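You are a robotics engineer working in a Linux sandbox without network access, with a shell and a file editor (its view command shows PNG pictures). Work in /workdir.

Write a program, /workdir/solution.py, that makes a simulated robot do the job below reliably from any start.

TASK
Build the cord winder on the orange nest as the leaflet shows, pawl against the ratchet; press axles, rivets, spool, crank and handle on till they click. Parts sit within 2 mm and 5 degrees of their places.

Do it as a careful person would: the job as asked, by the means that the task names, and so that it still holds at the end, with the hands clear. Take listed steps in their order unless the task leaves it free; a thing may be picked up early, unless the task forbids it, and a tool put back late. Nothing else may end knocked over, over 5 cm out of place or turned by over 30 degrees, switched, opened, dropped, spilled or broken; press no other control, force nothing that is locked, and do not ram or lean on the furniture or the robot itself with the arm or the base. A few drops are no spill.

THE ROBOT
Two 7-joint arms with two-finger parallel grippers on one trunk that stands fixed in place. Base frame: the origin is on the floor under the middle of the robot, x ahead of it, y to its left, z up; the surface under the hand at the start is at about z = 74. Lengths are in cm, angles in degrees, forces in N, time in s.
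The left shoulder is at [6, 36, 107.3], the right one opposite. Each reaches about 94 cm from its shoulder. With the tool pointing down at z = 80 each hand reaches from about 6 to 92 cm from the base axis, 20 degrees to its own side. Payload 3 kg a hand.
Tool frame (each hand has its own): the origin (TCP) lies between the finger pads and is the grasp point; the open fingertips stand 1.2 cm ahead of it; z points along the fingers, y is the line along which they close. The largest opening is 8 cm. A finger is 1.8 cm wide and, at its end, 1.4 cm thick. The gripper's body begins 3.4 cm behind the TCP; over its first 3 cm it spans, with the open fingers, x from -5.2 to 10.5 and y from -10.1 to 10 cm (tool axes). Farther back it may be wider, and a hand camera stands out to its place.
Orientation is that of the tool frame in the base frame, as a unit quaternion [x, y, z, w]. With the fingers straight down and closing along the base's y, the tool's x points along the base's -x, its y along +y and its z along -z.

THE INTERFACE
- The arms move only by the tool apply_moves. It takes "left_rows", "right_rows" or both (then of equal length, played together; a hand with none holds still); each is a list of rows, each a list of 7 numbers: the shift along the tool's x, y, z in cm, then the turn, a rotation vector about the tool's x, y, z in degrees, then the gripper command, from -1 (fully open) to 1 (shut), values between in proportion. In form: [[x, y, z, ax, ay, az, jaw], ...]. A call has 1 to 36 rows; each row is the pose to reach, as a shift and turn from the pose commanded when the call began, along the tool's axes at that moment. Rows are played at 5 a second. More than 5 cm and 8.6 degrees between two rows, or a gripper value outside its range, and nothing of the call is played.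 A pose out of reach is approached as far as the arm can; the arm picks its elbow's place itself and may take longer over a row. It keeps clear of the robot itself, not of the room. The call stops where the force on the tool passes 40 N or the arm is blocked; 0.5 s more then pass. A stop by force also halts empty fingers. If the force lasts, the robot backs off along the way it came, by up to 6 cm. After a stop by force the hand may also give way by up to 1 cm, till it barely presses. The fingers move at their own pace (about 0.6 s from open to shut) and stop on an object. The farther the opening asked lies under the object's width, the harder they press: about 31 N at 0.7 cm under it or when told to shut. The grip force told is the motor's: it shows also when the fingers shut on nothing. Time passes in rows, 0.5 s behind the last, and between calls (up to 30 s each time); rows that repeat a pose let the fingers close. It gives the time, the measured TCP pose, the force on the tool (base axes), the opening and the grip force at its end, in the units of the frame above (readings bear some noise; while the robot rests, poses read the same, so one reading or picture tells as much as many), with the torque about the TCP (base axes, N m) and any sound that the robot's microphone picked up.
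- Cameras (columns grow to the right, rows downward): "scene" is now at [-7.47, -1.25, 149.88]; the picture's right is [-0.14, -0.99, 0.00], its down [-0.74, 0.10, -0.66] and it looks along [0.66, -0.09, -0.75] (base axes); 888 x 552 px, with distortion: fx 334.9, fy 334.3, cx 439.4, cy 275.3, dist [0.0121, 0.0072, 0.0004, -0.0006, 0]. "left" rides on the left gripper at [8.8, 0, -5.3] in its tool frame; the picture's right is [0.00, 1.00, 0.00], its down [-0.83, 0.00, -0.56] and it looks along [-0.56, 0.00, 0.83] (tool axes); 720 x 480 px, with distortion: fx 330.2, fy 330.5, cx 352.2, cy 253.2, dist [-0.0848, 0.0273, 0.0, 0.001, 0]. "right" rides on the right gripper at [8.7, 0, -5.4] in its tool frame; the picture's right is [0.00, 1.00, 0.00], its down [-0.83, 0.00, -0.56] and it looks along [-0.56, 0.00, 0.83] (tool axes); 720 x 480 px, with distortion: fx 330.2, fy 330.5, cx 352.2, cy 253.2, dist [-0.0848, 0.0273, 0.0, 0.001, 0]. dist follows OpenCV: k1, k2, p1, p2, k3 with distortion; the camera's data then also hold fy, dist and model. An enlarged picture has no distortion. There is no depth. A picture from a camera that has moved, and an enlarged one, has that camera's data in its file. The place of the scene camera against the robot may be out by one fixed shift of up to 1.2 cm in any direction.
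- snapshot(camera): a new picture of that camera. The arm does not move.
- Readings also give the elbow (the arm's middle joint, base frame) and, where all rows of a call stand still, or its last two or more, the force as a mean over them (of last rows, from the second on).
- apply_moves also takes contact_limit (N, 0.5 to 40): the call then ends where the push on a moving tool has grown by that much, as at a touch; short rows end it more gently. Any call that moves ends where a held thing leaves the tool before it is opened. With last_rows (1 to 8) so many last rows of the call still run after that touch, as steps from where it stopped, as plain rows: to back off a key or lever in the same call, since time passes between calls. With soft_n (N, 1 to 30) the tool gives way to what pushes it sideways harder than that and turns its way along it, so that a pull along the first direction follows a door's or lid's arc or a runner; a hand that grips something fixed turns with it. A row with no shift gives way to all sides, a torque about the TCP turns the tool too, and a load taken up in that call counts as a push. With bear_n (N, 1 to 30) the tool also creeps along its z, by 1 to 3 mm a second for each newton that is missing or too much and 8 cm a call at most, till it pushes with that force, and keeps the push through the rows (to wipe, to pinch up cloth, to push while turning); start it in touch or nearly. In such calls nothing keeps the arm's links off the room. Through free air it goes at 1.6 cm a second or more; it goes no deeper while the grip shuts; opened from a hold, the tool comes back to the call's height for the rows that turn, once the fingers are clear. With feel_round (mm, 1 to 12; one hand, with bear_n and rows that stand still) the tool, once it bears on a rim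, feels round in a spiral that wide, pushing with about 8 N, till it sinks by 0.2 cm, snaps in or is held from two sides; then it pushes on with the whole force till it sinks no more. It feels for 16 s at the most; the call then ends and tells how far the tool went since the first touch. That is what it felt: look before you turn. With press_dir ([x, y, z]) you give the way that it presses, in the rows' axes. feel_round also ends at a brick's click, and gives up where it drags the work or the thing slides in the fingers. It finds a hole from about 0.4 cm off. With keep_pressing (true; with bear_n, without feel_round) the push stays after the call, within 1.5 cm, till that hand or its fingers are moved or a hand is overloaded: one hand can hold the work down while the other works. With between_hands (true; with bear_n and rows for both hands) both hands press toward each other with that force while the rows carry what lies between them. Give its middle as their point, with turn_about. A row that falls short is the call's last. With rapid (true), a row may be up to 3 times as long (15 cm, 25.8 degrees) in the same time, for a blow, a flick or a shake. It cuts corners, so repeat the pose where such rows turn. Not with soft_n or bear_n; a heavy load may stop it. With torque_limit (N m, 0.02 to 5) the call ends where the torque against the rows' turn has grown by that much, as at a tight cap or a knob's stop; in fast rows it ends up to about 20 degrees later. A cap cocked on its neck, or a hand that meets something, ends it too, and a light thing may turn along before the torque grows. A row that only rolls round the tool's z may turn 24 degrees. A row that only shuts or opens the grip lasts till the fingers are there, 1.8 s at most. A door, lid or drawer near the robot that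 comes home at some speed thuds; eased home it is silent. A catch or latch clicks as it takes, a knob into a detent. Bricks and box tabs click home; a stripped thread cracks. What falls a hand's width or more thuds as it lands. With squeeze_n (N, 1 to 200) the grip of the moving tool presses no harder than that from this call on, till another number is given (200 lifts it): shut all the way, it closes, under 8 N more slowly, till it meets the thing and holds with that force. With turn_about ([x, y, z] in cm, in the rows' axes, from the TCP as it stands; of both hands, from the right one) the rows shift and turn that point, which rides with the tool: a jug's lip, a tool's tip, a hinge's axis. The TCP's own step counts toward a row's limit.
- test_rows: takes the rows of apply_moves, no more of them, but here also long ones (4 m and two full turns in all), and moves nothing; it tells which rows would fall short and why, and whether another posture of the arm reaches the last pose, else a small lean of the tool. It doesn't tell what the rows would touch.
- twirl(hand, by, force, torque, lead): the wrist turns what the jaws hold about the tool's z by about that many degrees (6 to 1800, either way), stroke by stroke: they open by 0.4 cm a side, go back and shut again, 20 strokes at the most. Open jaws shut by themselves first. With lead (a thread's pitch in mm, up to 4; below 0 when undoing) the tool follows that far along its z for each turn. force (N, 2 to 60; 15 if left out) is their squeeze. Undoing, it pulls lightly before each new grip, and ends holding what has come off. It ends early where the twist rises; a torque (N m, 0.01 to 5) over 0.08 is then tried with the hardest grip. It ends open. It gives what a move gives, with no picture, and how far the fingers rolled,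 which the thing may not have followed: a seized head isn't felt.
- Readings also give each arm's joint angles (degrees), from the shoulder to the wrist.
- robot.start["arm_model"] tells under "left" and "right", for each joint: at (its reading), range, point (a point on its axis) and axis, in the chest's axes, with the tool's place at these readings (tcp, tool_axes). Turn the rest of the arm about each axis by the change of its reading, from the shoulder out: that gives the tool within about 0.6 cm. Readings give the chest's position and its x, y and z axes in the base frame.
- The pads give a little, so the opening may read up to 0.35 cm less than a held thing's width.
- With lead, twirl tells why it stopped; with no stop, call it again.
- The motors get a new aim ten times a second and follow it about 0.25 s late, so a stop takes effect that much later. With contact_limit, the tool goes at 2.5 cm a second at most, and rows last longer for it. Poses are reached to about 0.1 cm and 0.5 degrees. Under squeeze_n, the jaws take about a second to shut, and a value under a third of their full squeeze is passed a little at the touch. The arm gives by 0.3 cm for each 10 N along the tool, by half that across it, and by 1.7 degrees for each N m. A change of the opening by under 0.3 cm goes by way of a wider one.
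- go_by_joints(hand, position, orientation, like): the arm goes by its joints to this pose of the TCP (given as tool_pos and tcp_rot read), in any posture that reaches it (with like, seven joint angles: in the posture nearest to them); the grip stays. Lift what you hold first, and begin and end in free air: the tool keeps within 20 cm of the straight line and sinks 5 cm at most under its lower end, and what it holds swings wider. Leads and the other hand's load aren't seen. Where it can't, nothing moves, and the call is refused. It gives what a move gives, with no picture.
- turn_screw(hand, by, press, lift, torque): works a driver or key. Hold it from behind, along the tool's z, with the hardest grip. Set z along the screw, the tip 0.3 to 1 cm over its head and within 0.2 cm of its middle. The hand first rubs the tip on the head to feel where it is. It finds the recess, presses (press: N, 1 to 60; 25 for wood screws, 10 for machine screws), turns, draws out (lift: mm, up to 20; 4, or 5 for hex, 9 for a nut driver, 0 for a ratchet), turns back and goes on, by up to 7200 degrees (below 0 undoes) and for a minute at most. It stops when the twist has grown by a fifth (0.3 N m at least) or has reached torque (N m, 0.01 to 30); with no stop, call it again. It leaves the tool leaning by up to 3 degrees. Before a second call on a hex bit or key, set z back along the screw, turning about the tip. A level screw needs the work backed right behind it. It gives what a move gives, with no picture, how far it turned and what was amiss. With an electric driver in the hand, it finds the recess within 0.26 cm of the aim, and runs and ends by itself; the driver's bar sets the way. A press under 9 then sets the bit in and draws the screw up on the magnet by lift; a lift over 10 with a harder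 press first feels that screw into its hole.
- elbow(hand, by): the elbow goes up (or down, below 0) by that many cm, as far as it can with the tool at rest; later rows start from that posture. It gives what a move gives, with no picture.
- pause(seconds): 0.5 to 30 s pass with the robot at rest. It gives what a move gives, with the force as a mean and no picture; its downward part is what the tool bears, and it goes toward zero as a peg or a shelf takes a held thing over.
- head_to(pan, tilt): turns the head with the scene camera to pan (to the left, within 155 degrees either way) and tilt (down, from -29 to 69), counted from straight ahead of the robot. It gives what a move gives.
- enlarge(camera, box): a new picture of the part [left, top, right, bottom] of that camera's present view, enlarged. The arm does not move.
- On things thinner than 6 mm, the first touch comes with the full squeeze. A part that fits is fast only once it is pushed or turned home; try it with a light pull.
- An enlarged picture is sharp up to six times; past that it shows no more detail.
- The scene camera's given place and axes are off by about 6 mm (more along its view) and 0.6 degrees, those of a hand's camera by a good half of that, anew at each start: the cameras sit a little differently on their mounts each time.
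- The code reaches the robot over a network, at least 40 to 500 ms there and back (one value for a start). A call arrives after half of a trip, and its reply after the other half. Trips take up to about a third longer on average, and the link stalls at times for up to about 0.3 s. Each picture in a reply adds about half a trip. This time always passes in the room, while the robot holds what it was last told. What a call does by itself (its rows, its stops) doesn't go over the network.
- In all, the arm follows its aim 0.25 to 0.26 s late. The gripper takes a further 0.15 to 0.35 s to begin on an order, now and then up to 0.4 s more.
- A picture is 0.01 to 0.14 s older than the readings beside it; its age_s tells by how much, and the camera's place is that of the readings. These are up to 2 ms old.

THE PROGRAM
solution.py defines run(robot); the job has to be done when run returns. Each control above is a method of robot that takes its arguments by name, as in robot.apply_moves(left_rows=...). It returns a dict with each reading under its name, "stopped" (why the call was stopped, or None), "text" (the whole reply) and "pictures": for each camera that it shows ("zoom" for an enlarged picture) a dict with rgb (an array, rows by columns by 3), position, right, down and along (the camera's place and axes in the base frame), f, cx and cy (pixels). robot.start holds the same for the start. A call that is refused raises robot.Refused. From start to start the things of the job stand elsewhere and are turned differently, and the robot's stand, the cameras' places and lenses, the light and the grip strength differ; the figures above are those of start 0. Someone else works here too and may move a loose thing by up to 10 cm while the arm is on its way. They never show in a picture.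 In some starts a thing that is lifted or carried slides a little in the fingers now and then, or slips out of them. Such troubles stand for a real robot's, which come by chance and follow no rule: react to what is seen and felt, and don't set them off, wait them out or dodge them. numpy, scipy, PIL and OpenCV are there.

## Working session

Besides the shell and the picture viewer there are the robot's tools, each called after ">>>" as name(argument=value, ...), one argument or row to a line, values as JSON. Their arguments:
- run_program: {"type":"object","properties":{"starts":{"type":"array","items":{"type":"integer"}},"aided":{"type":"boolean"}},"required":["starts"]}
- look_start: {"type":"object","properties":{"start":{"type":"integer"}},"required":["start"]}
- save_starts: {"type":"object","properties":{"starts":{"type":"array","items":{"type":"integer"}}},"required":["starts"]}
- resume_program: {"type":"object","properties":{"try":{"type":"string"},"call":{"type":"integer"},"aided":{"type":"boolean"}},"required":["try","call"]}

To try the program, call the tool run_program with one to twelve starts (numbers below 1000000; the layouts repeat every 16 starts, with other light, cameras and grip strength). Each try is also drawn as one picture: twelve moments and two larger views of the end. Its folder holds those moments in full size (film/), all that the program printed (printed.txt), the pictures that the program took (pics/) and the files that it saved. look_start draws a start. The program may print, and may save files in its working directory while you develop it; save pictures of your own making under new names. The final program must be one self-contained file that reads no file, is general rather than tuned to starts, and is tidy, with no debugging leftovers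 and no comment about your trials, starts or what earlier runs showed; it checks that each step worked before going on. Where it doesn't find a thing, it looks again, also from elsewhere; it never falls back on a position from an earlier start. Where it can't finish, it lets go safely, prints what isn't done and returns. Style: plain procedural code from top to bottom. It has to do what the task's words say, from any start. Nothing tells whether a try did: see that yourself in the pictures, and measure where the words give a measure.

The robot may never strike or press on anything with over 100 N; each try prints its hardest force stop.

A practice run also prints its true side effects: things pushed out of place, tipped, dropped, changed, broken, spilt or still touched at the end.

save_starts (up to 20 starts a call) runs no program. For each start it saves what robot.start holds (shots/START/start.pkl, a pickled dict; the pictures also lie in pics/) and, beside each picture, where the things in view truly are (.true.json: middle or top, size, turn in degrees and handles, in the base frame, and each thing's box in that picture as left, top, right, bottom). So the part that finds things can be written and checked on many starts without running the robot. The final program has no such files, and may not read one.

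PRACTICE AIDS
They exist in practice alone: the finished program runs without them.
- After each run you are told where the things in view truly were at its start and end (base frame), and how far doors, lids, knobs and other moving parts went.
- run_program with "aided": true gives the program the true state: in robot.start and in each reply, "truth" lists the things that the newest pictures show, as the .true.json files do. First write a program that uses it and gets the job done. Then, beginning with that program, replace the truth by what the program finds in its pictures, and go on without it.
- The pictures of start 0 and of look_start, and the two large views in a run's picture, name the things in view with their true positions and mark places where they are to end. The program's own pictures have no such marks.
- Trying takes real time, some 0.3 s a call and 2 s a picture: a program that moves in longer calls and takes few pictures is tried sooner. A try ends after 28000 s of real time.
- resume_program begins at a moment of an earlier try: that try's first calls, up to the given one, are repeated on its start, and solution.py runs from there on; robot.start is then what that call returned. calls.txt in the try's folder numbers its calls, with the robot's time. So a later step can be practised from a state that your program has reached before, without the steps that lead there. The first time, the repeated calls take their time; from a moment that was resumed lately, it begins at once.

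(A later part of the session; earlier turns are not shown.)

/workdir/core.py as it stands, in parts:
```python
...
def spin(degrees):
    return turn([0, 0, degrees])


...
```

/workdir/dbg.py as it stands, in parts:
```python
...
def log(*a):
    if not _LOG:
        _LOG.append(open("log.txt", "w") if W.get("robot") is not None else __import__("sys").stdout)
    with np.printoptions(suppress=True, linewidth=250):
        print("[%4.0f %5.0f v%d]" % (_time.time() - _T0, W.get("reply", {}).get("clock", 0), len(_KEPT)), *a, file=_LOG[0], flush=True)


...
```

```bash
cd /workdir && cat > st1.py <<'EOF'
import re,glob,sys,collections
import numpy as np
rows=collections.defaultdict(list)
for d in sorted(glob.glob('runs/02[678]_*')):
    cur=None
    for l in open(d+'/log.txt'):
        l=l[l.index(']')+2:] if ']' in l else l
        m=re.match(r'IN HAND (\w+) score (\S+) moved\(tool\) \[(.*?)\] \[(.*?)\](.*)',l)
        if m:
            cur=dict(run=d[5:],kind=m[1],mv=np.array(m[3].split(),float),rot=np.array(m[4].split(),float),truth=m[5].strip(),low=[],press=0,sinks=[])
        if cur is None: continue
        if l.startswith('   press'): cur['press']+=1
        m=re.match(r'   sink (\S+) \[(.*?)\] \[(.*?)\]',l)
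        if m: cur['sinks'].append((float(m[1]),np.array(m[2].split(),float),np.array(m[3].split(),float)))
        m=re.match(r'LOWER (\w+) (\S+) (\w+)',l)
        if m: cur['low'].append(float(m[2]))
        if l.startswith('MOUNTED'):
            rows[cur['kind']].append(cur); cur=None
for k in sys.argv[1:]:
    for r in rows[k]:
        print(k,r['run'],r['mv'],r['rot'],'lowers',r['low'],'presses',r['press'],'end',r['sinks'][-1][0],r['sinks'][-1][1],r['truth'][:50])
EOF
python3 st1.py spool handle crank; grep -n "def log_hand" -A14 dbg.py; cat src/35*
```

```text
spool 026_start30 [-0.006  0.04  -0.039] [1.  3.7 0.1] lowers [0.0] presses 0 end 0.0 [ 0.01 -0.04] 
spool 026_start35 [ 0.067  0.    -0.046] [0. 0. 0.] lowers [0.02] presses 0 end 0.02 [ 0.03 -0.07] 
spool 026_start37 [ 0.116  0.04  -0.119] [ 0.5  4.5 -0. ] lowers [1.15, 1.12, 0.04] presses 2 end 0.04 [-0.09 -0.13] 
spool 026_start40 [ 0.083  0.012 -0.023] [3.  2.7 0.8] lowers [1.05, 1.06, 1.04, 1.05, -0.01] presses 5 end 0.97 [-0. -0.] 
spool 027_start32 [ 0.038 -0.     0.059] [0. 0. 0.] lowers [-0.07] presses 0 end -0.07 [0.03 0.01] 
spool 027_start36 [ 0.022 -0.018  0.043] [-0.1 -1.2 -0.6] lowers [-0.09] presses 0 end -0.09 [ 0.02 -0.01] 
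spool 027_start41 [ 0.025 -0.019  0.126] [-1.  -2.4  1. ] lowers [-0.1] presses 0 end -0.1 [0.03 0.15] 
spool 027_start47 [-0.011  0.     0.026] [0. 0. 0.] lowers [-0.08] presses 0 end -0.08 [0.02 0.03] 
spool 028_start38 [-0.017  0.023  0.109] [-0.2 -2.8 -0.8] lowers [-0.11] presses 0 end -0.11 [0.05 0.1 ] 
spool 028_start42 [ 0.029 -0.     0.11 ] [0. 0. 0.] lowers [-0.1] presses 0 end -0.1 [0.01 0.02] 
spool 028_start43 [0.06  0.    0.089] [0. 0. 0.] lowers [-0.12] presses 0 end -0.12 [ 0.07 -0.01] 
spool 028_start44 [ 0.002 -0.     0.05 ] [0. 0. 0.] lowers [-0.11] presses 0 end -0.11 [0.03 0.05] 
spool 028_start49 [ 0.003 -0.     0.029] [0. 0. 0.] lowers [-0.03] presses 0 end -0.03 [-0.01  0.02] 
spool 028_start61 [0.028 0.    0.094] [0. 0. 0.] lowers [-0.09] presses 0 end -0.09 [ 0.02 -0.03] 
handle 026_start30 [ 0.036 -0.    -0.042] [0. 0. 0.] lowers [-0.1] presses 0 end -0.1 [0.01 0.01] 
handle 026_start37 [0.026 0.    0.007] [0. 0. 0.] lowers [-0.05] presses 0 end -0.05 [ 0.02 -0.07] 
handle 026_start40 [ 0.072 -0.    -0.015] [  0.  -14.2   0. ] lowers [-0.31] presses 3 end -0.16 [-0.05  0.05] 
handle 027_start32 [ 0.02  -0.    -0.072] [0. 0. 0.] lowers [0.02] presses 0 end 0.02 [ 0.05 -0.04] 
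handle 027_start36 [ 0.004  0.    -0.045] [0. 0. 0.] lowers [-0.06] presses 0 end -0.06 [-0.04  0.01] 
handle 027_start47 [ 0.035  0.    -0.04 ] [0. 0. 0.] lowers [-0.02] presses 0 end -0.02 [0.02 0.13] 
handle 028_start38 [0.026 0.    0.012] [0. 0. 0.] lowers [-0.04] presses 0 end -0.04 [ 0.05 -0.01] 
handle 028_start42 [ 0.063 -0.    -0.063] [0. 0. 0.] lowers [-0.06] presses 0 end -0.06 [-0.06 -0.02] 
handle 028_start43 [ 0.032  0.    -0.043] [0. 0. 0.] lowers [-0.04] presses 0 end -0.04 [-0.02  0.02] 
handle 028_start44 [ 0.033  0.    -0.067] [0. 0. 0.] lowers [-0.03] presses 0 end -0.03 [-0.03 -0.02] 
handle 028_start49 [ 0.036  0.    -0.097] [0. 0. 0.] lowers [-0.1] presses 0 end -0.1 [-0.08 -0.02] 
handle 028_start61 [0.078 0.    0.036] [0. 0. 0.] lowers [-0.09] presses 0 end -0.09 [-0.03  0.01] 
crank 026_start30 [-0.111 -0.005 -0.051] [-0.6  0.  -2.3] lowers [-0.01] presses 0 end -0.01 [ 0.03 -0.05] 
crank 026_start35 [ 0.14   0.032 -0.059] [-1.2  1.3  2.4] lowers [-0.07] presses 2 end 1.02 [0.07 0.04] 
crank 026_start37 [ 0.014  0.025 -0.078] [-0.8  2.5  0.5] lowers [0.02] presses 0 end 0.02 [-0.   -0.03] 
crank 026_start40 [ 0.124  0.069 -0.011] [0.7 1.4 4.8] lowers [1.03, 0.97, -0.02] presses 2 end -0.02 [-0.12 -0.06] 
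crank 027_start32 [ 0.075  0.007 -0.074] [2.5 3.2 1. ] lowers [0.19] presses 3 end 1.09 [ 0.08 -0.03] 
crank 027_start32 [-0.124 -0.064 -0.556] [-0.5 19.  -2.7] lowers [0.07] presses 3 end 1.06 [0.01 0.05] 
crank 027_start36 [ 0.085 -0.056 -0.081] [-0.   0.  -1.5] lowers [-0.24] presses 3 end 1.03 [0.04 0.09] 
crank 027_start41 [ 0.095 -0.022 -0.042] [-1.4  2.   0.2] lowers [-0.03] presses 0 end -0.03 [-0.03  0.07] 
crank 027_start47 [ 0.078 -0.029 -0.052] [-0.  -0.   1.7] lowers [-0.31] presses 2 end 1.11 [0.09 0.08] 
crank 028_start38 [ 0.067 -0.011 -0.008] [ 0.   0.  -0.4] lowers [-0.03] presses 0 end -0.03 [-0.  0.] 
crank 028_start42 [ 0.137 -0.005 -0.1  ] [-0.   0.  -1.9] lowers [-0.16] presses 3 end 1.05 [ 0.03 -0.02] 
crank 028_start43 [0.089 0.064 0.2  ] [-0.   0.   7.5] lowers [0.99, 0.99, 1.01, 0.99, -0.04] presses 4 end -0.04 [-0.07  0.06] 
crank 028_start44 [-0.061 -0.008  0.003] [-0.  -0.   0.6] lowers [-0.03] presses 0 end -0.03 [-0.08  0.01] 
crank 028_start49 [ 0.046  0.014 -0.067] [-0.   0.   1.1] lowers [0.03] presses 1 end 1.03 [ 0.09 -0.04] 
crank 028_start61 [ 0.026 -0.022 -0.048] [-0.   0.  -0.6] lowers [0.01] presses 0 end 0.01 [ 0.01 -0.03] 
86:def log_hand(part, pose, score, views):
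87-    T = views[0]["hands"][0][0]; old = T @ inverse(part["grip"]); m = MIDDLE[part["kind"]]
88-    log("IN HAND", part["kind"], "score", round(score, 2), "moved(tool)", np.round(T[:3, :3].T @ (apply(pose, m) - apply(old, m)), 3), np.round(T[:3, :3].T @ rotation_of(pose @ inverse(old)), 1), versus_truth(part["kind"], pose))
89-    record("hand", part, pose, len(views))
90-
91-
92-def guarded(f):
93-    try:
94-        f()
95-    except Exception:
96-        import traceback
97-        t = traceback.format_exc(); log(t); print(t[-400:]); dump("crash")


# ---------------------------------------------------------------- fitting shapes to pictures

FLAT = np.eye(6)[[0, 1, 5]]
LEVEL = np.eye(6)[[0, 1, 2, 5]]
FINE = (0.15, 0.1, 0.07, 0.05)

# The ways in which a part may lie other than upright: how far it is tipped, and which of its sides is then down.
LYING = {"case": [], "cover": [], "crank": [(25, -90), (90, -9), (90, -171), (162, 90)], "pawl": [(90, 35), (90, -157), (170, 118)]}
LYING.update({kind: [(tilt, 0) for tilt in tilts] for kind, tilts in {
    "axle": (65, 95, 180), "rivet": (55, 90, 180), "blue": (30, 65, 117, 180), "yellow": (30, 70, 108, 180),
    "green": (30, 65, 180), "spacer": (35, 90), "spool": (35, 90, 180), "handle": (35, 90, 180)}.items()})
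SIGHT_STEPS = 0.15 * np.arange(1, 13)[:, None] ** 1.4


def concealed(view, points):
    """Which points lie behind known things, as a camera sees them."""
    sight = view["T"][:3, 3] - points
    lines = points[:, None] + (sight / np.linalg.norm(sight, axis=1)[:, None])[:, None] * SIGHT_STEPS
    return (view["heights"][cells(lines)] > np.maximum(lines[..., 2], W["table"]) + 0.1).any(1)


def outline(view, pieces, pose, count):
    """Points on the visible outline of a shape, with their pixels and outward normals, and the shape's mask."""
    into_camera = inverse(view["T"]) @ pose
    mask, starts, ends = np.zeros(view["rgb"].shape[:2], np.uint8), [], []
    for piece in pieces:
        local = apply(into_camera, piece)
        pixels = local[:, :2] / local[:, 2:] * view["f"] + view["centre"]
        order = cv2.convexHull(np.float32(pixels), returnPoints=False)[:, 0]
        cv2.fillConvexPoly(mask, np.int32(np.round(pixels[order] * 16)), 1, shift=4)
        starts.append(local[order])
        ends.append(local[np.r_[order[1:], order[0]]])
    starts, ends = np.vstack(starts), np.vstack(ends)
    runs = ends[:, :2] / ends[:, 2:] - starts[:, :2] / starts[:, 2:]
    lengths = np.linalg.norm(runs, axis=1) + 1e-12
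    along = np.interp((np.arange(count) + 0.5) / count * lengths.sum(), np.r_[0, np.cumsum(lengths)], np.arange(len(runs) + 1))
    edge = along.astype(int)
    local = starts[edge] + (ends - starts)[edge] * (along - edge)[:, None]
    normals = runs[edge, ::-1] * [1, -1] / lengths[edge, None]
    pixels = local[:, :2] / local[:, 2:] * view["f"] + view["centre"]
    points = apply(view["T"], local)
    keep_these = (sample(mask, pixels + 2 * normals) == 0) & in_picture(view, pixels, 2) & ~concealed(view, points)
    return points[keep_these], pixels[keep_these], normals[keep_these], mask


def edge_offsets(view, pixels, normals, reach, sharp):
    """How far out from each outline point the picture shows the part's edge, in pixels, and how clearly."""
    span, width = int(np.ceil(reach / view["cell"])), max(2, int(round(min(reach, 0.22) / view["cell"])))
    lines = pixels[:, None] + normals[:, None] * (np.arange(-span - width, span + width) + 0.5)[:, None]
    sums = np.pad(np.cumsum(sample(view["like"], lines, cv2.BORDER_CONSTANT), 1), ((0, 0), (1, 0))) / width
    inner, outer = sums[:, width:-width] - sums[:, :-2 * width], sums[:, 2 * width:] - sums[:, width:-width]
    response = np.sqrt(np.clip(inner + 0.05, 0, 1) * np.clip(0.05 - outer, 0, 1)) - 0.05
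    if sharp:
        colours = sample(view["smooth"], lines)
        steps = np.linalg.norm(np.diff(colours, axis=1), axis=2)[:, width - 1:2 * span + width] * view["grain"]
        free = sample(view["free"], lines[:, width - 1:2 * span + width], cv2.BORDER_CONSTANT) > 0.99
        response = (0.6 * np.maximum(response, 0) + 0.4 + 0.1 * (inner - outer)) * steps / (steps + 0.4) * free
    offsets = np.arange(-span, span + 1)
    response = np.maximum(response, 0) * np.exp(-0.5 * (offsets / span) ** 2)
    best = np.clip(response.argmax(1), 1, 2 * span - 1)
    before, peak, after = (response[np.arange(len(best)), best + k] for k in (-1, 0, 1))
    return offsets[best] + np.clip((before - after) / (2 * (before - 2 * peak + after) - 1e-9), -1, 1), peak


def fit(kind, pose, views, reaches, freedom=np.eye(6), sharp=False, pieces=None):
    """Moves a pose till the shape's outline lies on the part's edges; freedom spans the shifts and turns allowed."""
    pieces = pieces or SHAPE[kind]
    for reach in reaches:
        pivot, slopes, gaps, weights = apply(pose, MIDDLE[kind]), [], [], []
        for view in views:
            points, pixels, normals, _ = outline(view, pieces, pose, 100 + 25 * int(SIZE[kind]) + 12 * len(pieces))
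            if len(points):
                offsets, clear = edge_offsets(view, pixels, normals, reach, sharp)
                depth = (points - view["T"][:3, 3]) @ view["T"][:3, 2]
                outward = np.c_[normals, -(normals * (pixels - view["centre"])).sum(1) / view["f"]] @ view["T"][:3, :3].T
                slopes.append(np.c_[outward, np.cross(points - pivot, outward) / SIZE[kind]] @ freedom.T)
                gaps.append(offsets * depth / view["f"])
                weights.append(clear)
        if not slopes:
            break
        slopes, gaps, weights = np.vstack(slopes), np.concatenate(gaps), np.concatenate(weights)
        step = np.zeros(len(freedom))
        for _ in range(3):
            trust = weights / (1 + ((gaps - slopes @ step) / (0.3 * reach)) ** 2)
            step = np.linalg.solve((slopes.T * trust) @ slopes + 0.3 * np.eye(len(step)), (slopes.T * trust) @ gaps)
        step = step @ freedom
        pose = shift(pivot + step[:3]) @ turn(np.degrees(step[3:] / SIZE[kind])) @ shift(-pivot) @ pose
    return pose


def agreement(kind, pose, views, pieces=None):
    """How well a shape at a pose covers what looks like the part, and nothing else (0 to 1)."""
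    body = apply(pose, SKIN[kind][::1 + len(SKIN[kind]) // 300])
    hits = misses = 1e-9
    for view in views:
        mask = paint(np.zeros(view["like"].shape, np.uint8), view, pieces or SHAPE[kind], pose, 1)
        near = cv2.dilate(mask, np.ones((2 * int(0.7 / view["cell"]) + 1,) * 2, np.uint8)) > mask
        inside = view["like"][mask > 0]
        against = np.maximum(-inside, 0).sum() - len(inside) * concealed(view, body).mean()
        hits += np.maximum(inside, 0).sum() * view["cell"] ** 2
        misses += (max(against, 0) + np.maximum(view["like"][near], 0).sum() + 0.05 * len(inside)) * view["cell"] ** 2
    return hits / (hits + misses)


def crispness(kind, pose, views, pieces=None):
    """How much of a shape's outline lies on sharp edges in the pictures (0 to 1)."""
    total, count = 0, 1e-9
    for view in views:
        _, pixels, normals, _ = outline(view, pieces or SHAPE[kind], pose, 400 if pieces else 200)
        if len(pixels):
            lines = pixels[:, None] + normals[:, None] * np.arange(-4.5, 5)[:, None] * max(1, 0.02 / view["cell"])
            steps = np.linalg.norm(np.diff(sample(view["smooth"], lines), axis=1), axis=2)
            steps = np.maximum(steps[:, 3:6].max(1) - 0.7 * np.minimum(steps[:, 0], steps[:, -1]), 0)
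            free = sample(view["free"], lines, cv2.BORDER_CONSTANT).min(1) > 0.99
            rarity = free / ((normals @ normals.T) ** 8).sum(1)
            total, count = total + rarity @ (steps ** 2 / (steps ** 2 + 0.15 ** 2)), count + rarity.sum()
    return total / count


def merit(kind, pose, views):
    return (agreement(kind, pose, views) + crispness(kind, pose, views)) / 2 - 0.3 * max(implausibility(kind, pose) - 0.1, 0)


def patches(kind, point, views, cell, slack=1.2, but=None):
    """The surroundings of a point in some pictures, prepared for the fit of a part."""
    radius = SIZE[kind] + slack + 0.6
    out = [patch(view, point, radius, int(2 * radius / cell)) for view in views]
    heights = relief(but, [0.1], "cover")[0.1]
    for view in out:
        likeness(view, COLOUR[kind], but)
        view["heights"] = heights
        view["smooth"] = cv2.GaussianBlur(np.sqrt(np.float32(view["rgb"])), (0, 0), 0.8 * view["grain"])
    return out


def attitudes(kind):
    """For each way in which a part may lie, the upright one first, its turns about the vertical."""
    ways = []
    for tilt, side in [(0, 0)] + LYING[kind]:
        step = 10 if SIZE[kind] > 5 else 360 if kind in ROUND and tilt % 180 == 0 else 30
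        ways.append([spin(angle) @ turn([0, tilt, 0]) @ spin(-side) for angle in range(0, 360, step)])
    return ways


def level_under(point):
    """The height of the table or the plate under a point."""
    x, y, _ = apply(inverse(W["nest"]), point)
    tops = [p[-1, 2] for p in (NEST, *TRAYS, OTHER_KIT[0]) if p[0, 0] < x < p[-1, 0] and p[0, 1] < y < p[-1, 1]]
    return W["nest"][2, 3] + max(tops, default=-PLATE)


def implausibility(kind, pose):
    """How far a pose sinks into the bench or floats over it, in cm."""
    points = apply(inverse(W["nest"]) @ pose, SKIN[kind])
    gaps = points[:, 2] + PLATE
    for piece in (NEST, *TRAYS, OTHER_KIT[0], *PINS):
        inset = np.array([0.1, 0.1, 0]) * (len(piece) > 8)
        outside = np.maximum(piece.min(0) + inset - points, points - piece.max(0) + inset)
        gaps = np.minimum(gaps, outside.max(1))
    return max(-gaps.min(), min(gaps.min(), 0.5))


def settled(kind, pose):
    """The nearest pose in which a part rests on a level surface, on a face that lies under its middle."""
    middle, corners = apply(pose, MIDDLE[kind]), np.vstack(SHAPE[kind])
    faces = ConvexHull(apply(pose, corners) - middle).equations
    face = faces[np.argmin(faces[:, 3] / np.minimum(faces[:, 2], -1e-6))]
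    pose = shift(middle) @ swing(face[:3], -UP) @ shift(-middle) @ pose
    return shift(0, 0, level_under(middle) - apply(pose, corners)[:, 2].min()) @ pose


def search(kind, point, views, tries=2, guess=None):
    """The likely poses of a part whose middle is near a point: one that stands upright, and the best for each way to lie."""
    def best(poses):
        return max(poses, key=lambda pose: merit(kind, pose, views))

    ways = [sorted((shift(point) @ attitude @ shift(-MIDDLE[kind]) for attitude in way), key=lambda pose: -agreement(kind, pose, views))
            for way in attitudes(kind)]
    standing = best([fit(kind, fit(kind, settled(kind, pose), views, (0.8, 0.5), FLAT), views, (0.3, 0.2), FLAT, True)
                     for pose in ways[0][:3 * tries]])
    poses = [standing] + [best([fit(kind, pose, views, (0.7, 0.4), LEVEL) for pose in way[:tries]]) for way in ways[1:]]
    return [standing] + [fit(kind, fit(kind, pose, views, (0.5, 0.3)), views, (0.3, 0.2, 0.15), sharp=True)
                         for pose in poses + [guess] * (guess is not None)]


def likeliest(kind, poses, views):
    """The merit and the pose of the best of some poses, of which the first stands upright."""
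    merits = [merit(kind, pose, views) + 0.05 * (k == 0) for k, pose in enumerate(poses)]
    log("merits", kind, [(round(tilt_of(pose)), round(float(m), 2)) for pose, m in zip(poses, merits)])  #DBG
    return max(merits), poses[np.argmax(merits)]
```

```bash
cd /workdir && grep -n "def versus_truth" -A22 dbg.py; grep -h "IN HAND" runs/028_start42/log.txt | cut -c18-170 | head -8; cat src/37*
```

```text
55:def versus_truth(kind, pose):
56-    t = getattr(W.get("robot"), "truth", None)
57-    if not t: return ""
58-    P = np.vstack(SHAPE[kind]); c = apply(pose, (P.min(0) + P.max(0)) / 2)
59-    ths = [x for x in (t["things"] if isinstance(t, dict) else t) if _NAME.get(x["name"]) == kind]
60-    if not ths: return ""
61-    th = min(ths, key=lambda x: np.linalg.norm(c - x["centre"]))
62-    return f"TRUTH d {np.round(c - th['centre'], 2)} tilt {tilt_of(pose):.1f}/{th['tilt']} yaw {heading(pose):.1f}/{th['yaw']}"
63-
64-
65-def overlay(v, kind, pose, pieces=None, size=240):
66-    k = size / v['rgb'].shape[1]
67-    im = cv2.resize(np.ascontiguousarray((255 * (v['rgb'] / 255.) ** 0.75).astype(np.uint8)), None, fx=k, fy=k, interpolation=cv2.INTER_CUBIC)
68-    lk = cv2.resize(np.dstack([np.uint8(127 + 127 * v['like'])] * 3), None, fx=k, fy=k, interpolation=cv2.INTER_NEAREST)
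69-    if pose is not None:
70-        _, px, _, _ = outline(v, pieces or SHAPE[kind], pose, 300)
71-        for p in (px + 0.5) * k - 0.5:
72-            for a in (im, lk): cv2.circle(a, (int(p[0] * 16), int(p[1] * 16)), 8, (255, 0, 255), -1, shift=4)
73-    return im, lk
74-
75-
76-def record(tag, part, pose, n):
77-    """Saves the state and an overlay of a measurement."""
IN HAND spacer score 0.84 moved(tool) [ 0.02   0.    -0.033] [0. 0. 0.] TRUTH d [-0.02  0.   -0.11] tilt 0.4/0 yaw -105.3/121.0
IN HAND yellow score 0.82 moved(tool) [0.02  0.    0.031] [-0.   0.  -0.4] TRUTH d [-0.01 -0.02 -0.08] tilt 0.1/0 yaw -14.7/-15.0
IN HAND case score 0.93 moved(tool) [-0.021  0.019  0.049] [ 0.  -0.  -0.2] TRUTH d [-0.03 -0.04 -0.07] tilt 0.2/0 yaw -135.0/-135.0
IN HAND case score 0.96 moved(tool) [0.008 0.012 0.037] [-0.  -0.  -0.1] TRUTH d [ 0.    0.03 -0.08] tilt 0.0/0 yaw -115.1/-115.0
IN HAND axle score 0.9 moved(tool) [-0.002 -0.    -0.018] [0. 0. 0.] TRUTH d [ 0.05 -0.    0.02] tilt 0.5/0 yaw -119.5/-179.0
IN HAND axle score 0.89 moved(tool) [ 0.01 -0.   -0.02] [0. 0. 0.] TRUTH d [ 0.03  0.05 -0.02] tilt 0.3/0 yaw -104.7/170.0
IN HAND axle score 0.83 moved(tool) [-0.026 -0.     0.036] [0. 0. 0.] TRUTH d [ 0.02  0.08 -0.12] tilt 0.3/0 yaw -89.9/-151.0
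IN HAND axle score 0.88 moved(tool) [ 0.003 -0.    -0.029] [0. 0. 0.] TRUTH d [ 0.02 -0.01  0.  ] tilt 0.2/0 yaw -89.9/60.0


# ---------------------------------------------------------------- close looks

def sight_lines(point, radius, eye):
    """Points on the lines from round a point toward a camera."""
    across = unit(np.cross(eye - point, UP + 0.01)) * radius
    return np.array([point + across * side + unit(eye - point) * length
                     for side in (-1, 0, 1) for length in np.arange(radius + 0.3, 9, 0.3)])


def plan_views(hand, point, size, room, floor=7):
    """Three tool poses from which a hand's camera sees a point well, from different sides."""
    offers = []
    for yaw in range(-165, 180, 15):
        for pitch, over, price in ((0, 6, 0), (14, -6, 0.025), (-12, 8, 0.125)):
            for distance in (16 + size, 19 + size, 23 + size):
                T = viewpoint(point, distance, yaw, pitch, over)
                points = apply(T, gripper_skin(8))
                if points[:, 2].min() > W["table"] + floor and headroom(points, room[1.5]) > 2:
                    eye = (T @ LENS)[:3, 3]
                    lines = sight_lines(point, 0.5 * min(size, 2), eye)
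                    blocked = (room[0.1][cells(lines)] > lines[:, 2]).reshape(3, -1).any(1).mean()
                    if reach_left(hand, T) > 1.5:
                        offers.append((T, eye - point, 0.8 * blocked + price + distance / 40))
                    break
    chosen, sides = [], []
    while offers and len(chosen) < 3:
        worth = [min([angle_between(side, other) for other in sides] + [65]) / 65 - cost for _, side, cost in offers]
        T, side, _ = offers.pop(int(np.argmax(worth)))
        if posture(hand, T) is not None:
            chosen.append(T)
            sides.append(side)
    chosen.sort(key=lambda T: posture(hand, T)[6])
    rolls = [abs(posture(hand, T)[6] - joints_of(hand)[6]) for T in chosen]
    return chosen[::-1] if chosen and rolls[-1] < rolls[0] else chosen


def nearer_hand(point):
    return min(SIDE, key=lambda hand: np.linalg.norm(point - W["shoulder"][hand]))


def take_views(hand, stations, point, radius):
    """Enlarged pictures of the surroundings of a point from some tool poses."""
    if len(stations) < 2:
        raise Trouble("a place cannot be seen from near")
    park(OTHER[hand], go)
    room, views = relief(), []
    for T in stations:
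        go(hand, T, room)
        set_jaws(hand, 8.0)
        wait()
        views.append(shoot(hand, point, radius))
    return views


def close_views(part):
    point, size = middle_of(part), SIZE[part["kind"]]
    hand = nearer_hand(point)
    return take_views(hand, plan_views(hand, point, size, relief(part)), point, size + 1.8)


def nest_views():
    """Pictures of the nest, always from the same places, that show what has changed since the last finished step."""
    point = apply(W["nest"], [0, 0, 2.5])
    hand = nearer_hand(point)
    if "stations" not in W:
        W["stations"] = plan_views(hand, point, 6, relief(), 12)
    views = take_views(hand, W["stations"], point, 10)
    for view, before in zip(views, W.get("before", [])):
        mark_change(view, before)
    return views


def rings_seen(views, pose, rings, upward=1):
    """How clearly the pictures show round holes, given as (middle, radius), in a face of a part."""
    angles = np.arange(24) * np.pi / 12
    circle, steps = np.c_[np.cos(angles), np.sin(angles), 0 * angles], [0]
    for view in views:
        for middle, radius in rings:
            if angle_between(pose[:3, 2] * upward, view["T"][:3, 3] - apply(pose, middle)) < 62:
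                inner, outer = (sample(view["smooth"], project(view, apply(pose, middle + circle * (radius + side))))
                                for side in (-0.12, 0.12))
                steps.append(np.linalg.norm(np.median(inner / (outer + 1e-3), 0) - 1))
    return np.sum(steps) / max(len(steps) - 1, 1)


def right_way_round(kind, pose, views):
    """Tells by its holes which way round a part lies whose outline is much the same both ways."""
    if kind in ("case", "cover"):
        rings = [((*at, 0.95), 0.3) for at in BOSSES] if kind == "case" else [((*at, 2.7), r) for at, r in HOLES[:4]]
        log("ends", kind, [round(rings_seen(views, pose @ spin(angle), rings), 3) for angle in (0, 180)])  #DBG
        return max((pose, pose @ spin(180)), key=lambda way: rings_seen(views, way, rings))
    if kind not in BORE and kind != "spacer":
        return pose
    over = pose @ shift(0, 0, HEIGHT[kind]) @ turn([180, 0, 0])
    if kind == "spacer":
        return min((pose, over), key=tilt_of)
    bores = [rings_seen(views, way, [((0, 0, 0), BORE[kind])], -1) for way in (pose, over)]
    log("bores", kind, np.round(bores, 3), round(tilt_of(pose)))  #DBG
    if max(bores) > 0.15:
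        return (pose, over)[np.argmax(bores)]
    return pose if 60 < tilt_of(pose) < 120 and max(bores) == 0 else min((pose, over), key=tilt_of)


def squared(pose):
    """The pose of a round part, turned about its axis so that grips come level and in line with the plates."""
    x, y, _ = (W["nest"][:3, 0] if abs(pose[2, 2]) > 0.9995 else UP) @ pose[:3, :3]
    return pose @ spin(np.degrees(np.arctan2(y, x)))


def fit_teeth(kind, pose, views, freedom):
    """The pose of a gear, with its teeth where the pictures show them; other parts stay as they are."""
    if kind not in TOOTHED:
        return pose
    shares = np.arange(6) / 6
    scores = [agreement(kind, pose @ spin(share * PITCH[kind]), views, TOOTHED[kind]) for share in shares]
    pose = pose @ spin(np.angle(np.exp(2j * np.pi * shares) @ scores) / (2 * np.pi) * PITCH[kind])
    return fit(kind, pose, views, FINE, freedom, True, TOOTHED[kind])


def pinion_phase(pose, views):
    """The pose of the yellow gear, turned by whole ratchet teeth so that its pinion lies as the pictures show it."""
    angles, wave = np.arange(280) * 2 * np.pi / 280, 0
    ring = apply(pose, np.c_[1.03 * np.cos(angles), 1.03 * np.sin(angles), np.full(280, 1.28)])
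    for view in views:
        hidden = paint(np.zeros(view["like"].shape, np.uint8), view, [rod(0.75, 1.3, 3.7)], pose, 1)
        shade = sample(view["smooth"], project(view, ring))[:, :2].sum(1)
        shade = shade - ndimage.uniform_filter1d(shade, 20, mode="wrap")
        wave += (np.clip(shade, -2, 2) * (sample(hidden, project(view, ring)) == 0)) @ np.exp(14j * (angles - np.pi / 2))
    return pose @ spin(max(np.arange(8) * PITCH["yellow"], key=lambda angle: np.real(wave * np.exp(-14j * np.radians(angle)))))


def fine_patches(part, point, views):
    return patches(part["kind"], point, views, 0.012 + 0.003 * SIZE[part["kind"]], 0.2, part)


def measure(part, views):
    """The pose of a part that lies near its last known place, and how well the worst picture agrees with it."""
    kind = part["kind"]
    rough = patches(kind, middle_of(part), views, 0.03 + 0.004 * SIZE[kind], but=part)
    poses = search(kind, middle_of(part), rough, 3, part["pose"])
    fine = fine_patches(part, apply(likeliest(kind, poses, rough)[1], MIDDLE[kind]), views)
    poses = [fit(kind, pose, fine, FINE, np.eye(6) if k else LEVEL, True) for k, pose in enumerate(poses)]
    pose = likeliest(kind, poses, fine)[1]
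    resting = fit(kind, settled(kind, pose), fine, FINE, FLAT, True)
    rests = abs(apply(resting, SKIN[kind]) - apply(pose, SKIN[kind]))[:, 2].max() < 0.25 and implausibility(kind, resting) < 0.1
    pose = right_way_round(kind, resting if rests else pose, fine)
    if kind in ROUND:
        pose = fit_teeth(kind, squared(pose), fine, FLAT if rests else np.eye(6))
    if kind == "yellow":
        pose = pinion_phase(pose, fine)
    part["fine"] = fine  #DBG
    return pose, min([merit(kind, pose, [view]) for view in fine if abs(view["like"]).mean() > 0.2], default=0)
```

```bash
cd /workdir && cat > st2.py <<'EOF'
import re,glob,sys,collections
import numpy as np
rows=collections.defaultdict(list)
for d in sorted(glob.glob('runs/02[678]_*')):
    hand=None
    for l in open(d+'/log.txt'):
        l=l[l.index(']')+2:] if ']' in l else l
        m=re.match(r'PICK (\w+) (\w+)',l)
        if m: hand=m[2]; fresh=True
        if l.startswith('HANDOVER'): fresh=False
        m=re.match(r'IN HAND (\w+) score (\S+) moved\(tool\) \[(.*?)\] \[(.*?)\] TRUTH d \[(.*?)\] tilt (\S+)/(\S+)',l)
        if m and fresh:
            fresh=False
            mv=np.array(m[3].split(),float); rot=np.array(m[4].split(),float); e=np.array(m[5].split(),float)
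            if m[1] in('case','cover'): continue
            s=1 if hand=='left' else -1
            # tool yaw=-90*s : tool x = spin(yaw)@(-1,0,0)
            a=np.radians(-90*s); tx=-np.array([np.cos(a),np.sin(a),0])
            if np.linalg.norm(mv)<0.3 and np.linalg.norm(e)<0.5:
                rows[m[1]].append((mv[0],e@tx,e@tx-mv[0],rot[1],float(m[6])-float(m[7])))
for k,r in rows.items():
    r=np.array(r)
    sh=np.linspace(0,1,5)
    print(k,len(r),'moved mean %.3f sd %.3f'%(r[:,0].mean(),r[:,0].std()),'after mean %.3f'%r[:,1].mean(),'before mean %.3f'%r[:,2].mean(),'rms by share',[round(float(np.sqrt(((r[:,2]+s*r[:,0])**2).mean())),3) for s in sh],'max',[round(float(abs(r[:,2]+s*r[:,0]).max()),2) for s in sh])
EOF
python3 st2.py
```

```text
blue 18 moved mean 0.042 sd 0.050 after mean 0.044 before mean 0.001 rms by share [0.045, 0.045, 0.051, 0.06, 0.072] max [0.09, 0.08, 0.1, 0.13, 0.17]
axle 67 moved mean 0.017 sd 0.036 after mean 0.015 before mean -0.002 rms by share [0.042, 0.039, 0.038, 0.04, 0.044] max [0.14, 0.12, 0.11, 0.1, 0.11]
yellow 21 moved mean 0.033 sd 0.030 after mean 0.013 before mean -0.020 rms by share [0.051, 0.047, 0.045, 0.045, 0.049] max [0.13, 0.12, 0.11, 0.09, 0.11]
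pawl 39 moved mean -0.004 sd 0.049 after mean 0.018 before mean 0.022 rms by share [0.055, 0.047, 0.041, 0.039, 0.04] max [0.13, 0.11, 0.1, 0.09, 0.09]
green 24 moved mean 0.001 sd 0.041 after mean 0.001 before mean -0.000 rms by share [0.043, 0.038, 0.035, 0.035, 0.038] max [0.11, 0.1, 0.09, 0.08, 0.07]
spacer 40 moved mean 0.017 sd 0.039 after mean 0.001 before mean -0.015 rms by share [0.038, 0.031, 0.026, 0.026, 0.03] max [0.11, 0.08, 0.06, 0.06, 0.07]
rivet 63 moved mean 0.011 sd 0.036 after mean 0.004 before mean -0.008 rms by share [0.042, 0.038, 0.035, 0.034, 0.036] max [0.14, 0.1, 0.08, 0.08, 0.09]
```

```bash
cd /workdir && python3 st1.py axle rivet | grep " 02[78]_" | awk '{$1=$1};1' | sed 's/TRUTH.*//; s/\[[^]]*\] \[[^]]*\] lowers/lowers/' | awk '{k=$1" "$2; s[k]=s[k]" | "; for(i=4;i<=NF;i++){ if($i=="end")break; s[k]=s[k]" "$i}} END{for(k in s)print k,s[k]}' | sort | sed 's/presses/p/g' | cut -c1-200
```

```text
axle 027_start32  |  [-0.08] p 1 |  [-0.05] p 1 |  [-0.07] p 1 |  [-0.09] p 1
axle 027_start33  |  [0.01] p 1 |  [-0.05] p 1 |  [-0.04] p 1 |  [-0.03] p 1
axle 027_start36  |  [0.02] p 1 |  [0.02] p 1 |  [-0.04] p 1 |  [-0.06] p 1
axle 027_start41  |  [-0.04] p 1 |  [-0.02] p 1 |  [-0.02] p 1 |  [-0.13] p 1
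axle 027_start47  |  [-0.04] p 1 |  [-0.03] p 1 |  [-0.03] p 1 |  [-0.05] p 1
axle 028_start38  |  [-0.04] p 1 |  [-0.16] p 1 |  [-0.11] p 1 |  [-0.08] p 1
axle 028_start42  |  [-0.01] p 1 |  [-0.02] p 1 |  [-0.1] p 1 |  [-0.02] p 1
axle 028_start43  |  [-0.06] p 1 |  [-0.06] p 1 |  [-0.08] p 1 |  [-0.05] p 1
axle 028_start44  |  [-0.04] p 1 |  [0.02] p 1 |  [-0.03] p 1 |  [-0.04] p 1
axle 028_start49  |  [-0.04] p 1 |  [-0.03] p 1 |  [-0.08] p 1 |  [-0.03] p 1
axle 028_start61  |  [-0.04] p 1 |  [-0.01] p 1 |  [-0.06] p 1 |  [-0.07] p 1
rivet 027_start32  |  [0.0] p 1 |  [0.03] p 1 |  [1.03, 0.98, 0.02] p 3 |  [0.12] p 1
rivet 027_start33  |  [0.0] p 1 |  [-0.0] p 1 |  [0.03] p 1 |  [0.05] p 1
rivet 027_start36  |  [0.0] p 1 |  [0.02] p 1 |  [0.01] p 1 |  [-0.01] p 1
rivet 027_start41  |  [0.93, -0.01] p 2 |  [0.02] p 1 |  [0.06] p 1 |  [0.75] p 1
rivet 027_start47  |  [-0.04] p 1 |  [0.01] p 1 |  [-0.0] p 1 |  [0.01] p 1
rivet 028_start38  |  [-0.04] p 1 |  [0.1] p 1 |  [-0.01] p 1 |  [0.02] p 1
rivet 028_start42  |  [0.76, 0.86, 0.01] p 4 |  [-0.02] p 1 |  [-0.01] p 1 |  [0.0] p 1
rivet 028_start43  |  [-0.04] p 1 |  [-0.02] p 1 |  [-0.02] p 1 |  [0.02] p 1
rivet 028_start44  |  [0.01] p 1 |  [0.11] p 1 |  [-0.01] p 1 |  [-0.04] p 1
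rivet 028_start49  |  [0.02] p 1 |  [0.06] p 2 |  [-0.0] p 1 |  [0.02] p 1
rivet 028_start61  |  [-0.02] p 1 |  [0.02] p 1 |  [0.0] p 1 |  [-0.03] p 1
```

```bash
cd /workdir && awk '/seating rivet/{f=1} /PICK crank/{exit} f' runs/028_start38/log.txt | grep "sink\|   press\|LOWER\|SITS\|IN HAND" | cut -c18-140
```

```text
    sink 1.28 [ 0.02 -0.04] [ 0.6 -0.2 -0.6] 
    sink 1.09 [-0.09 -0.02] [ 0.15 -0.36 -0.3 ] 
    sink 0.85 [-0.02  0.03] [ 0.69 -1.09  0.9 ] 
    sink 0.75 [-0.02  0.04] [-0.35  0.04  2.68] 
    sink 0.61 [-0.02  0.02] [-0.49  0.9   3.62] 
    sink 0.56 [0.03 0.02] [-0.92  0.83  5.28] 
    press 16 [65.91 -1.55 80.57] [-1.5   1.92 12.41] snap
 LOWER rivet -0.04 True
 SITS rivet [ 0.05 -0.06 -0.06] 1.6 agree 0.90 crisp 0.95 TRUTH d [-0.02  0.04 -0.12] tilt 0.0/0 yaw -88.4/-87.0
 IN HAND rivet score 0.94 moved(tool) [ 0.031 -0.    -0.008] [0. 0. 0.] TRUTH d [-0.05 -0.01 -0.04] tilt 14.7/14 yaw -29.2/
    sink 1.27 [ 0.01 -0.06] [0.3 0.2 0.6] 
    sink 0.99 [-0.01 -0.06] [0.01 0.02 0.08] 
    sink 0.86 [-0.01 -0.01] [0.14 0.3  0.51] 
    sink 0.75 [-0.02 -0.01] [0.39 0.02 2.24] 
    sink 0.58 [-0.02 -0.02] [ 0.01 -0.19  4.08] 
    press 16 [ 65.89 -15.5   80.27] [-1.7  -1.12 12.67] snap
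 LOWER rivet 0.1 True
 SITS rivet [ 0.03 -0.01  0.06] 0.0 agree 0.91 crisp 0.93 TRUTH d [ 0.06  0.02 -0.1 ] tilt 0.0/1 yaw -89.6/-104.0
 IN HAND rivet score 0.95 moved(tool) [ 0.03  -0.    -0.054] [0. 0. 0.] TRUTH d [-0.02  0.05 -0.01] tilt 0.2/1 yaw -120.0/4
    sink 1.23 [ 0.02 -0.  ] [-0.6 -0.6  0. ] 
    sink 1.05 [ 0.04 -0.  ] [-0.08 -0.2   0.05] 
    sink 0.88 [ 0.04 -0.  ] [-0.14  0.29  0.89] 
    sink 0.78 [0.04 0.01] [-0.64  0.06  2.62] 
    sink 0.62 [ 0.04 -0.  ] [-0.95  0.9   3.78] 
    sink 0.56 [ 0.05 -0.03] [-1.31  0.75  5.76] 
    press 16 [62.24 -1.47 80.14] [-2.02  2.44 12.58] snap
 LOWER rivet -0.01 True
 SITS rivet [ 0.03  0.04 -0.04] -3.6 agree 0.91 crisp 0.96 TRUTH d [-0.05  0.02 -0.01] tilt 0.0/0 yaw -93.7/86.0
 IN HAND rivet score 0.95 moved(tool) [ 0.05  -0.    -0.008] [0. 0. 0.] TRUTH d [0.04 0.05 0.02] tilt 0.0/1 yaw -90.0/-20.0
    sink 1.27 [-0.04 -0.05] [ 0.6 -0.3 -0.1] 
    sink 1.03 [-0.06 -0.06] [0.22 0.14 0.54] 
    sink 0.86 [-0.02 -0.02] [0.48 1.15 1.61] 
    sink 0.76 [-0.02 -0.05] [-0.28  1.07  2.95] 
    sink 0.64 [-0.03 -0.01] [-0.4   1.87  3.76] 
    sink 0.55 [ 0.   -0.04] [-1.2   2.63  6.19] 
    press 16 [ 62.16 -15.55  80.34] [-2.32  3.1  12.4 ] snap
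 LOWER rivet 0.02 True
 SITS rivet [-0.01  0.03 -0.05] -3.2 agree 0.93 crisp 0.93 TRUTH d [-0.01 -0.04 -0.11] tilt 0.0/2 yaw -93.6/26.0
```

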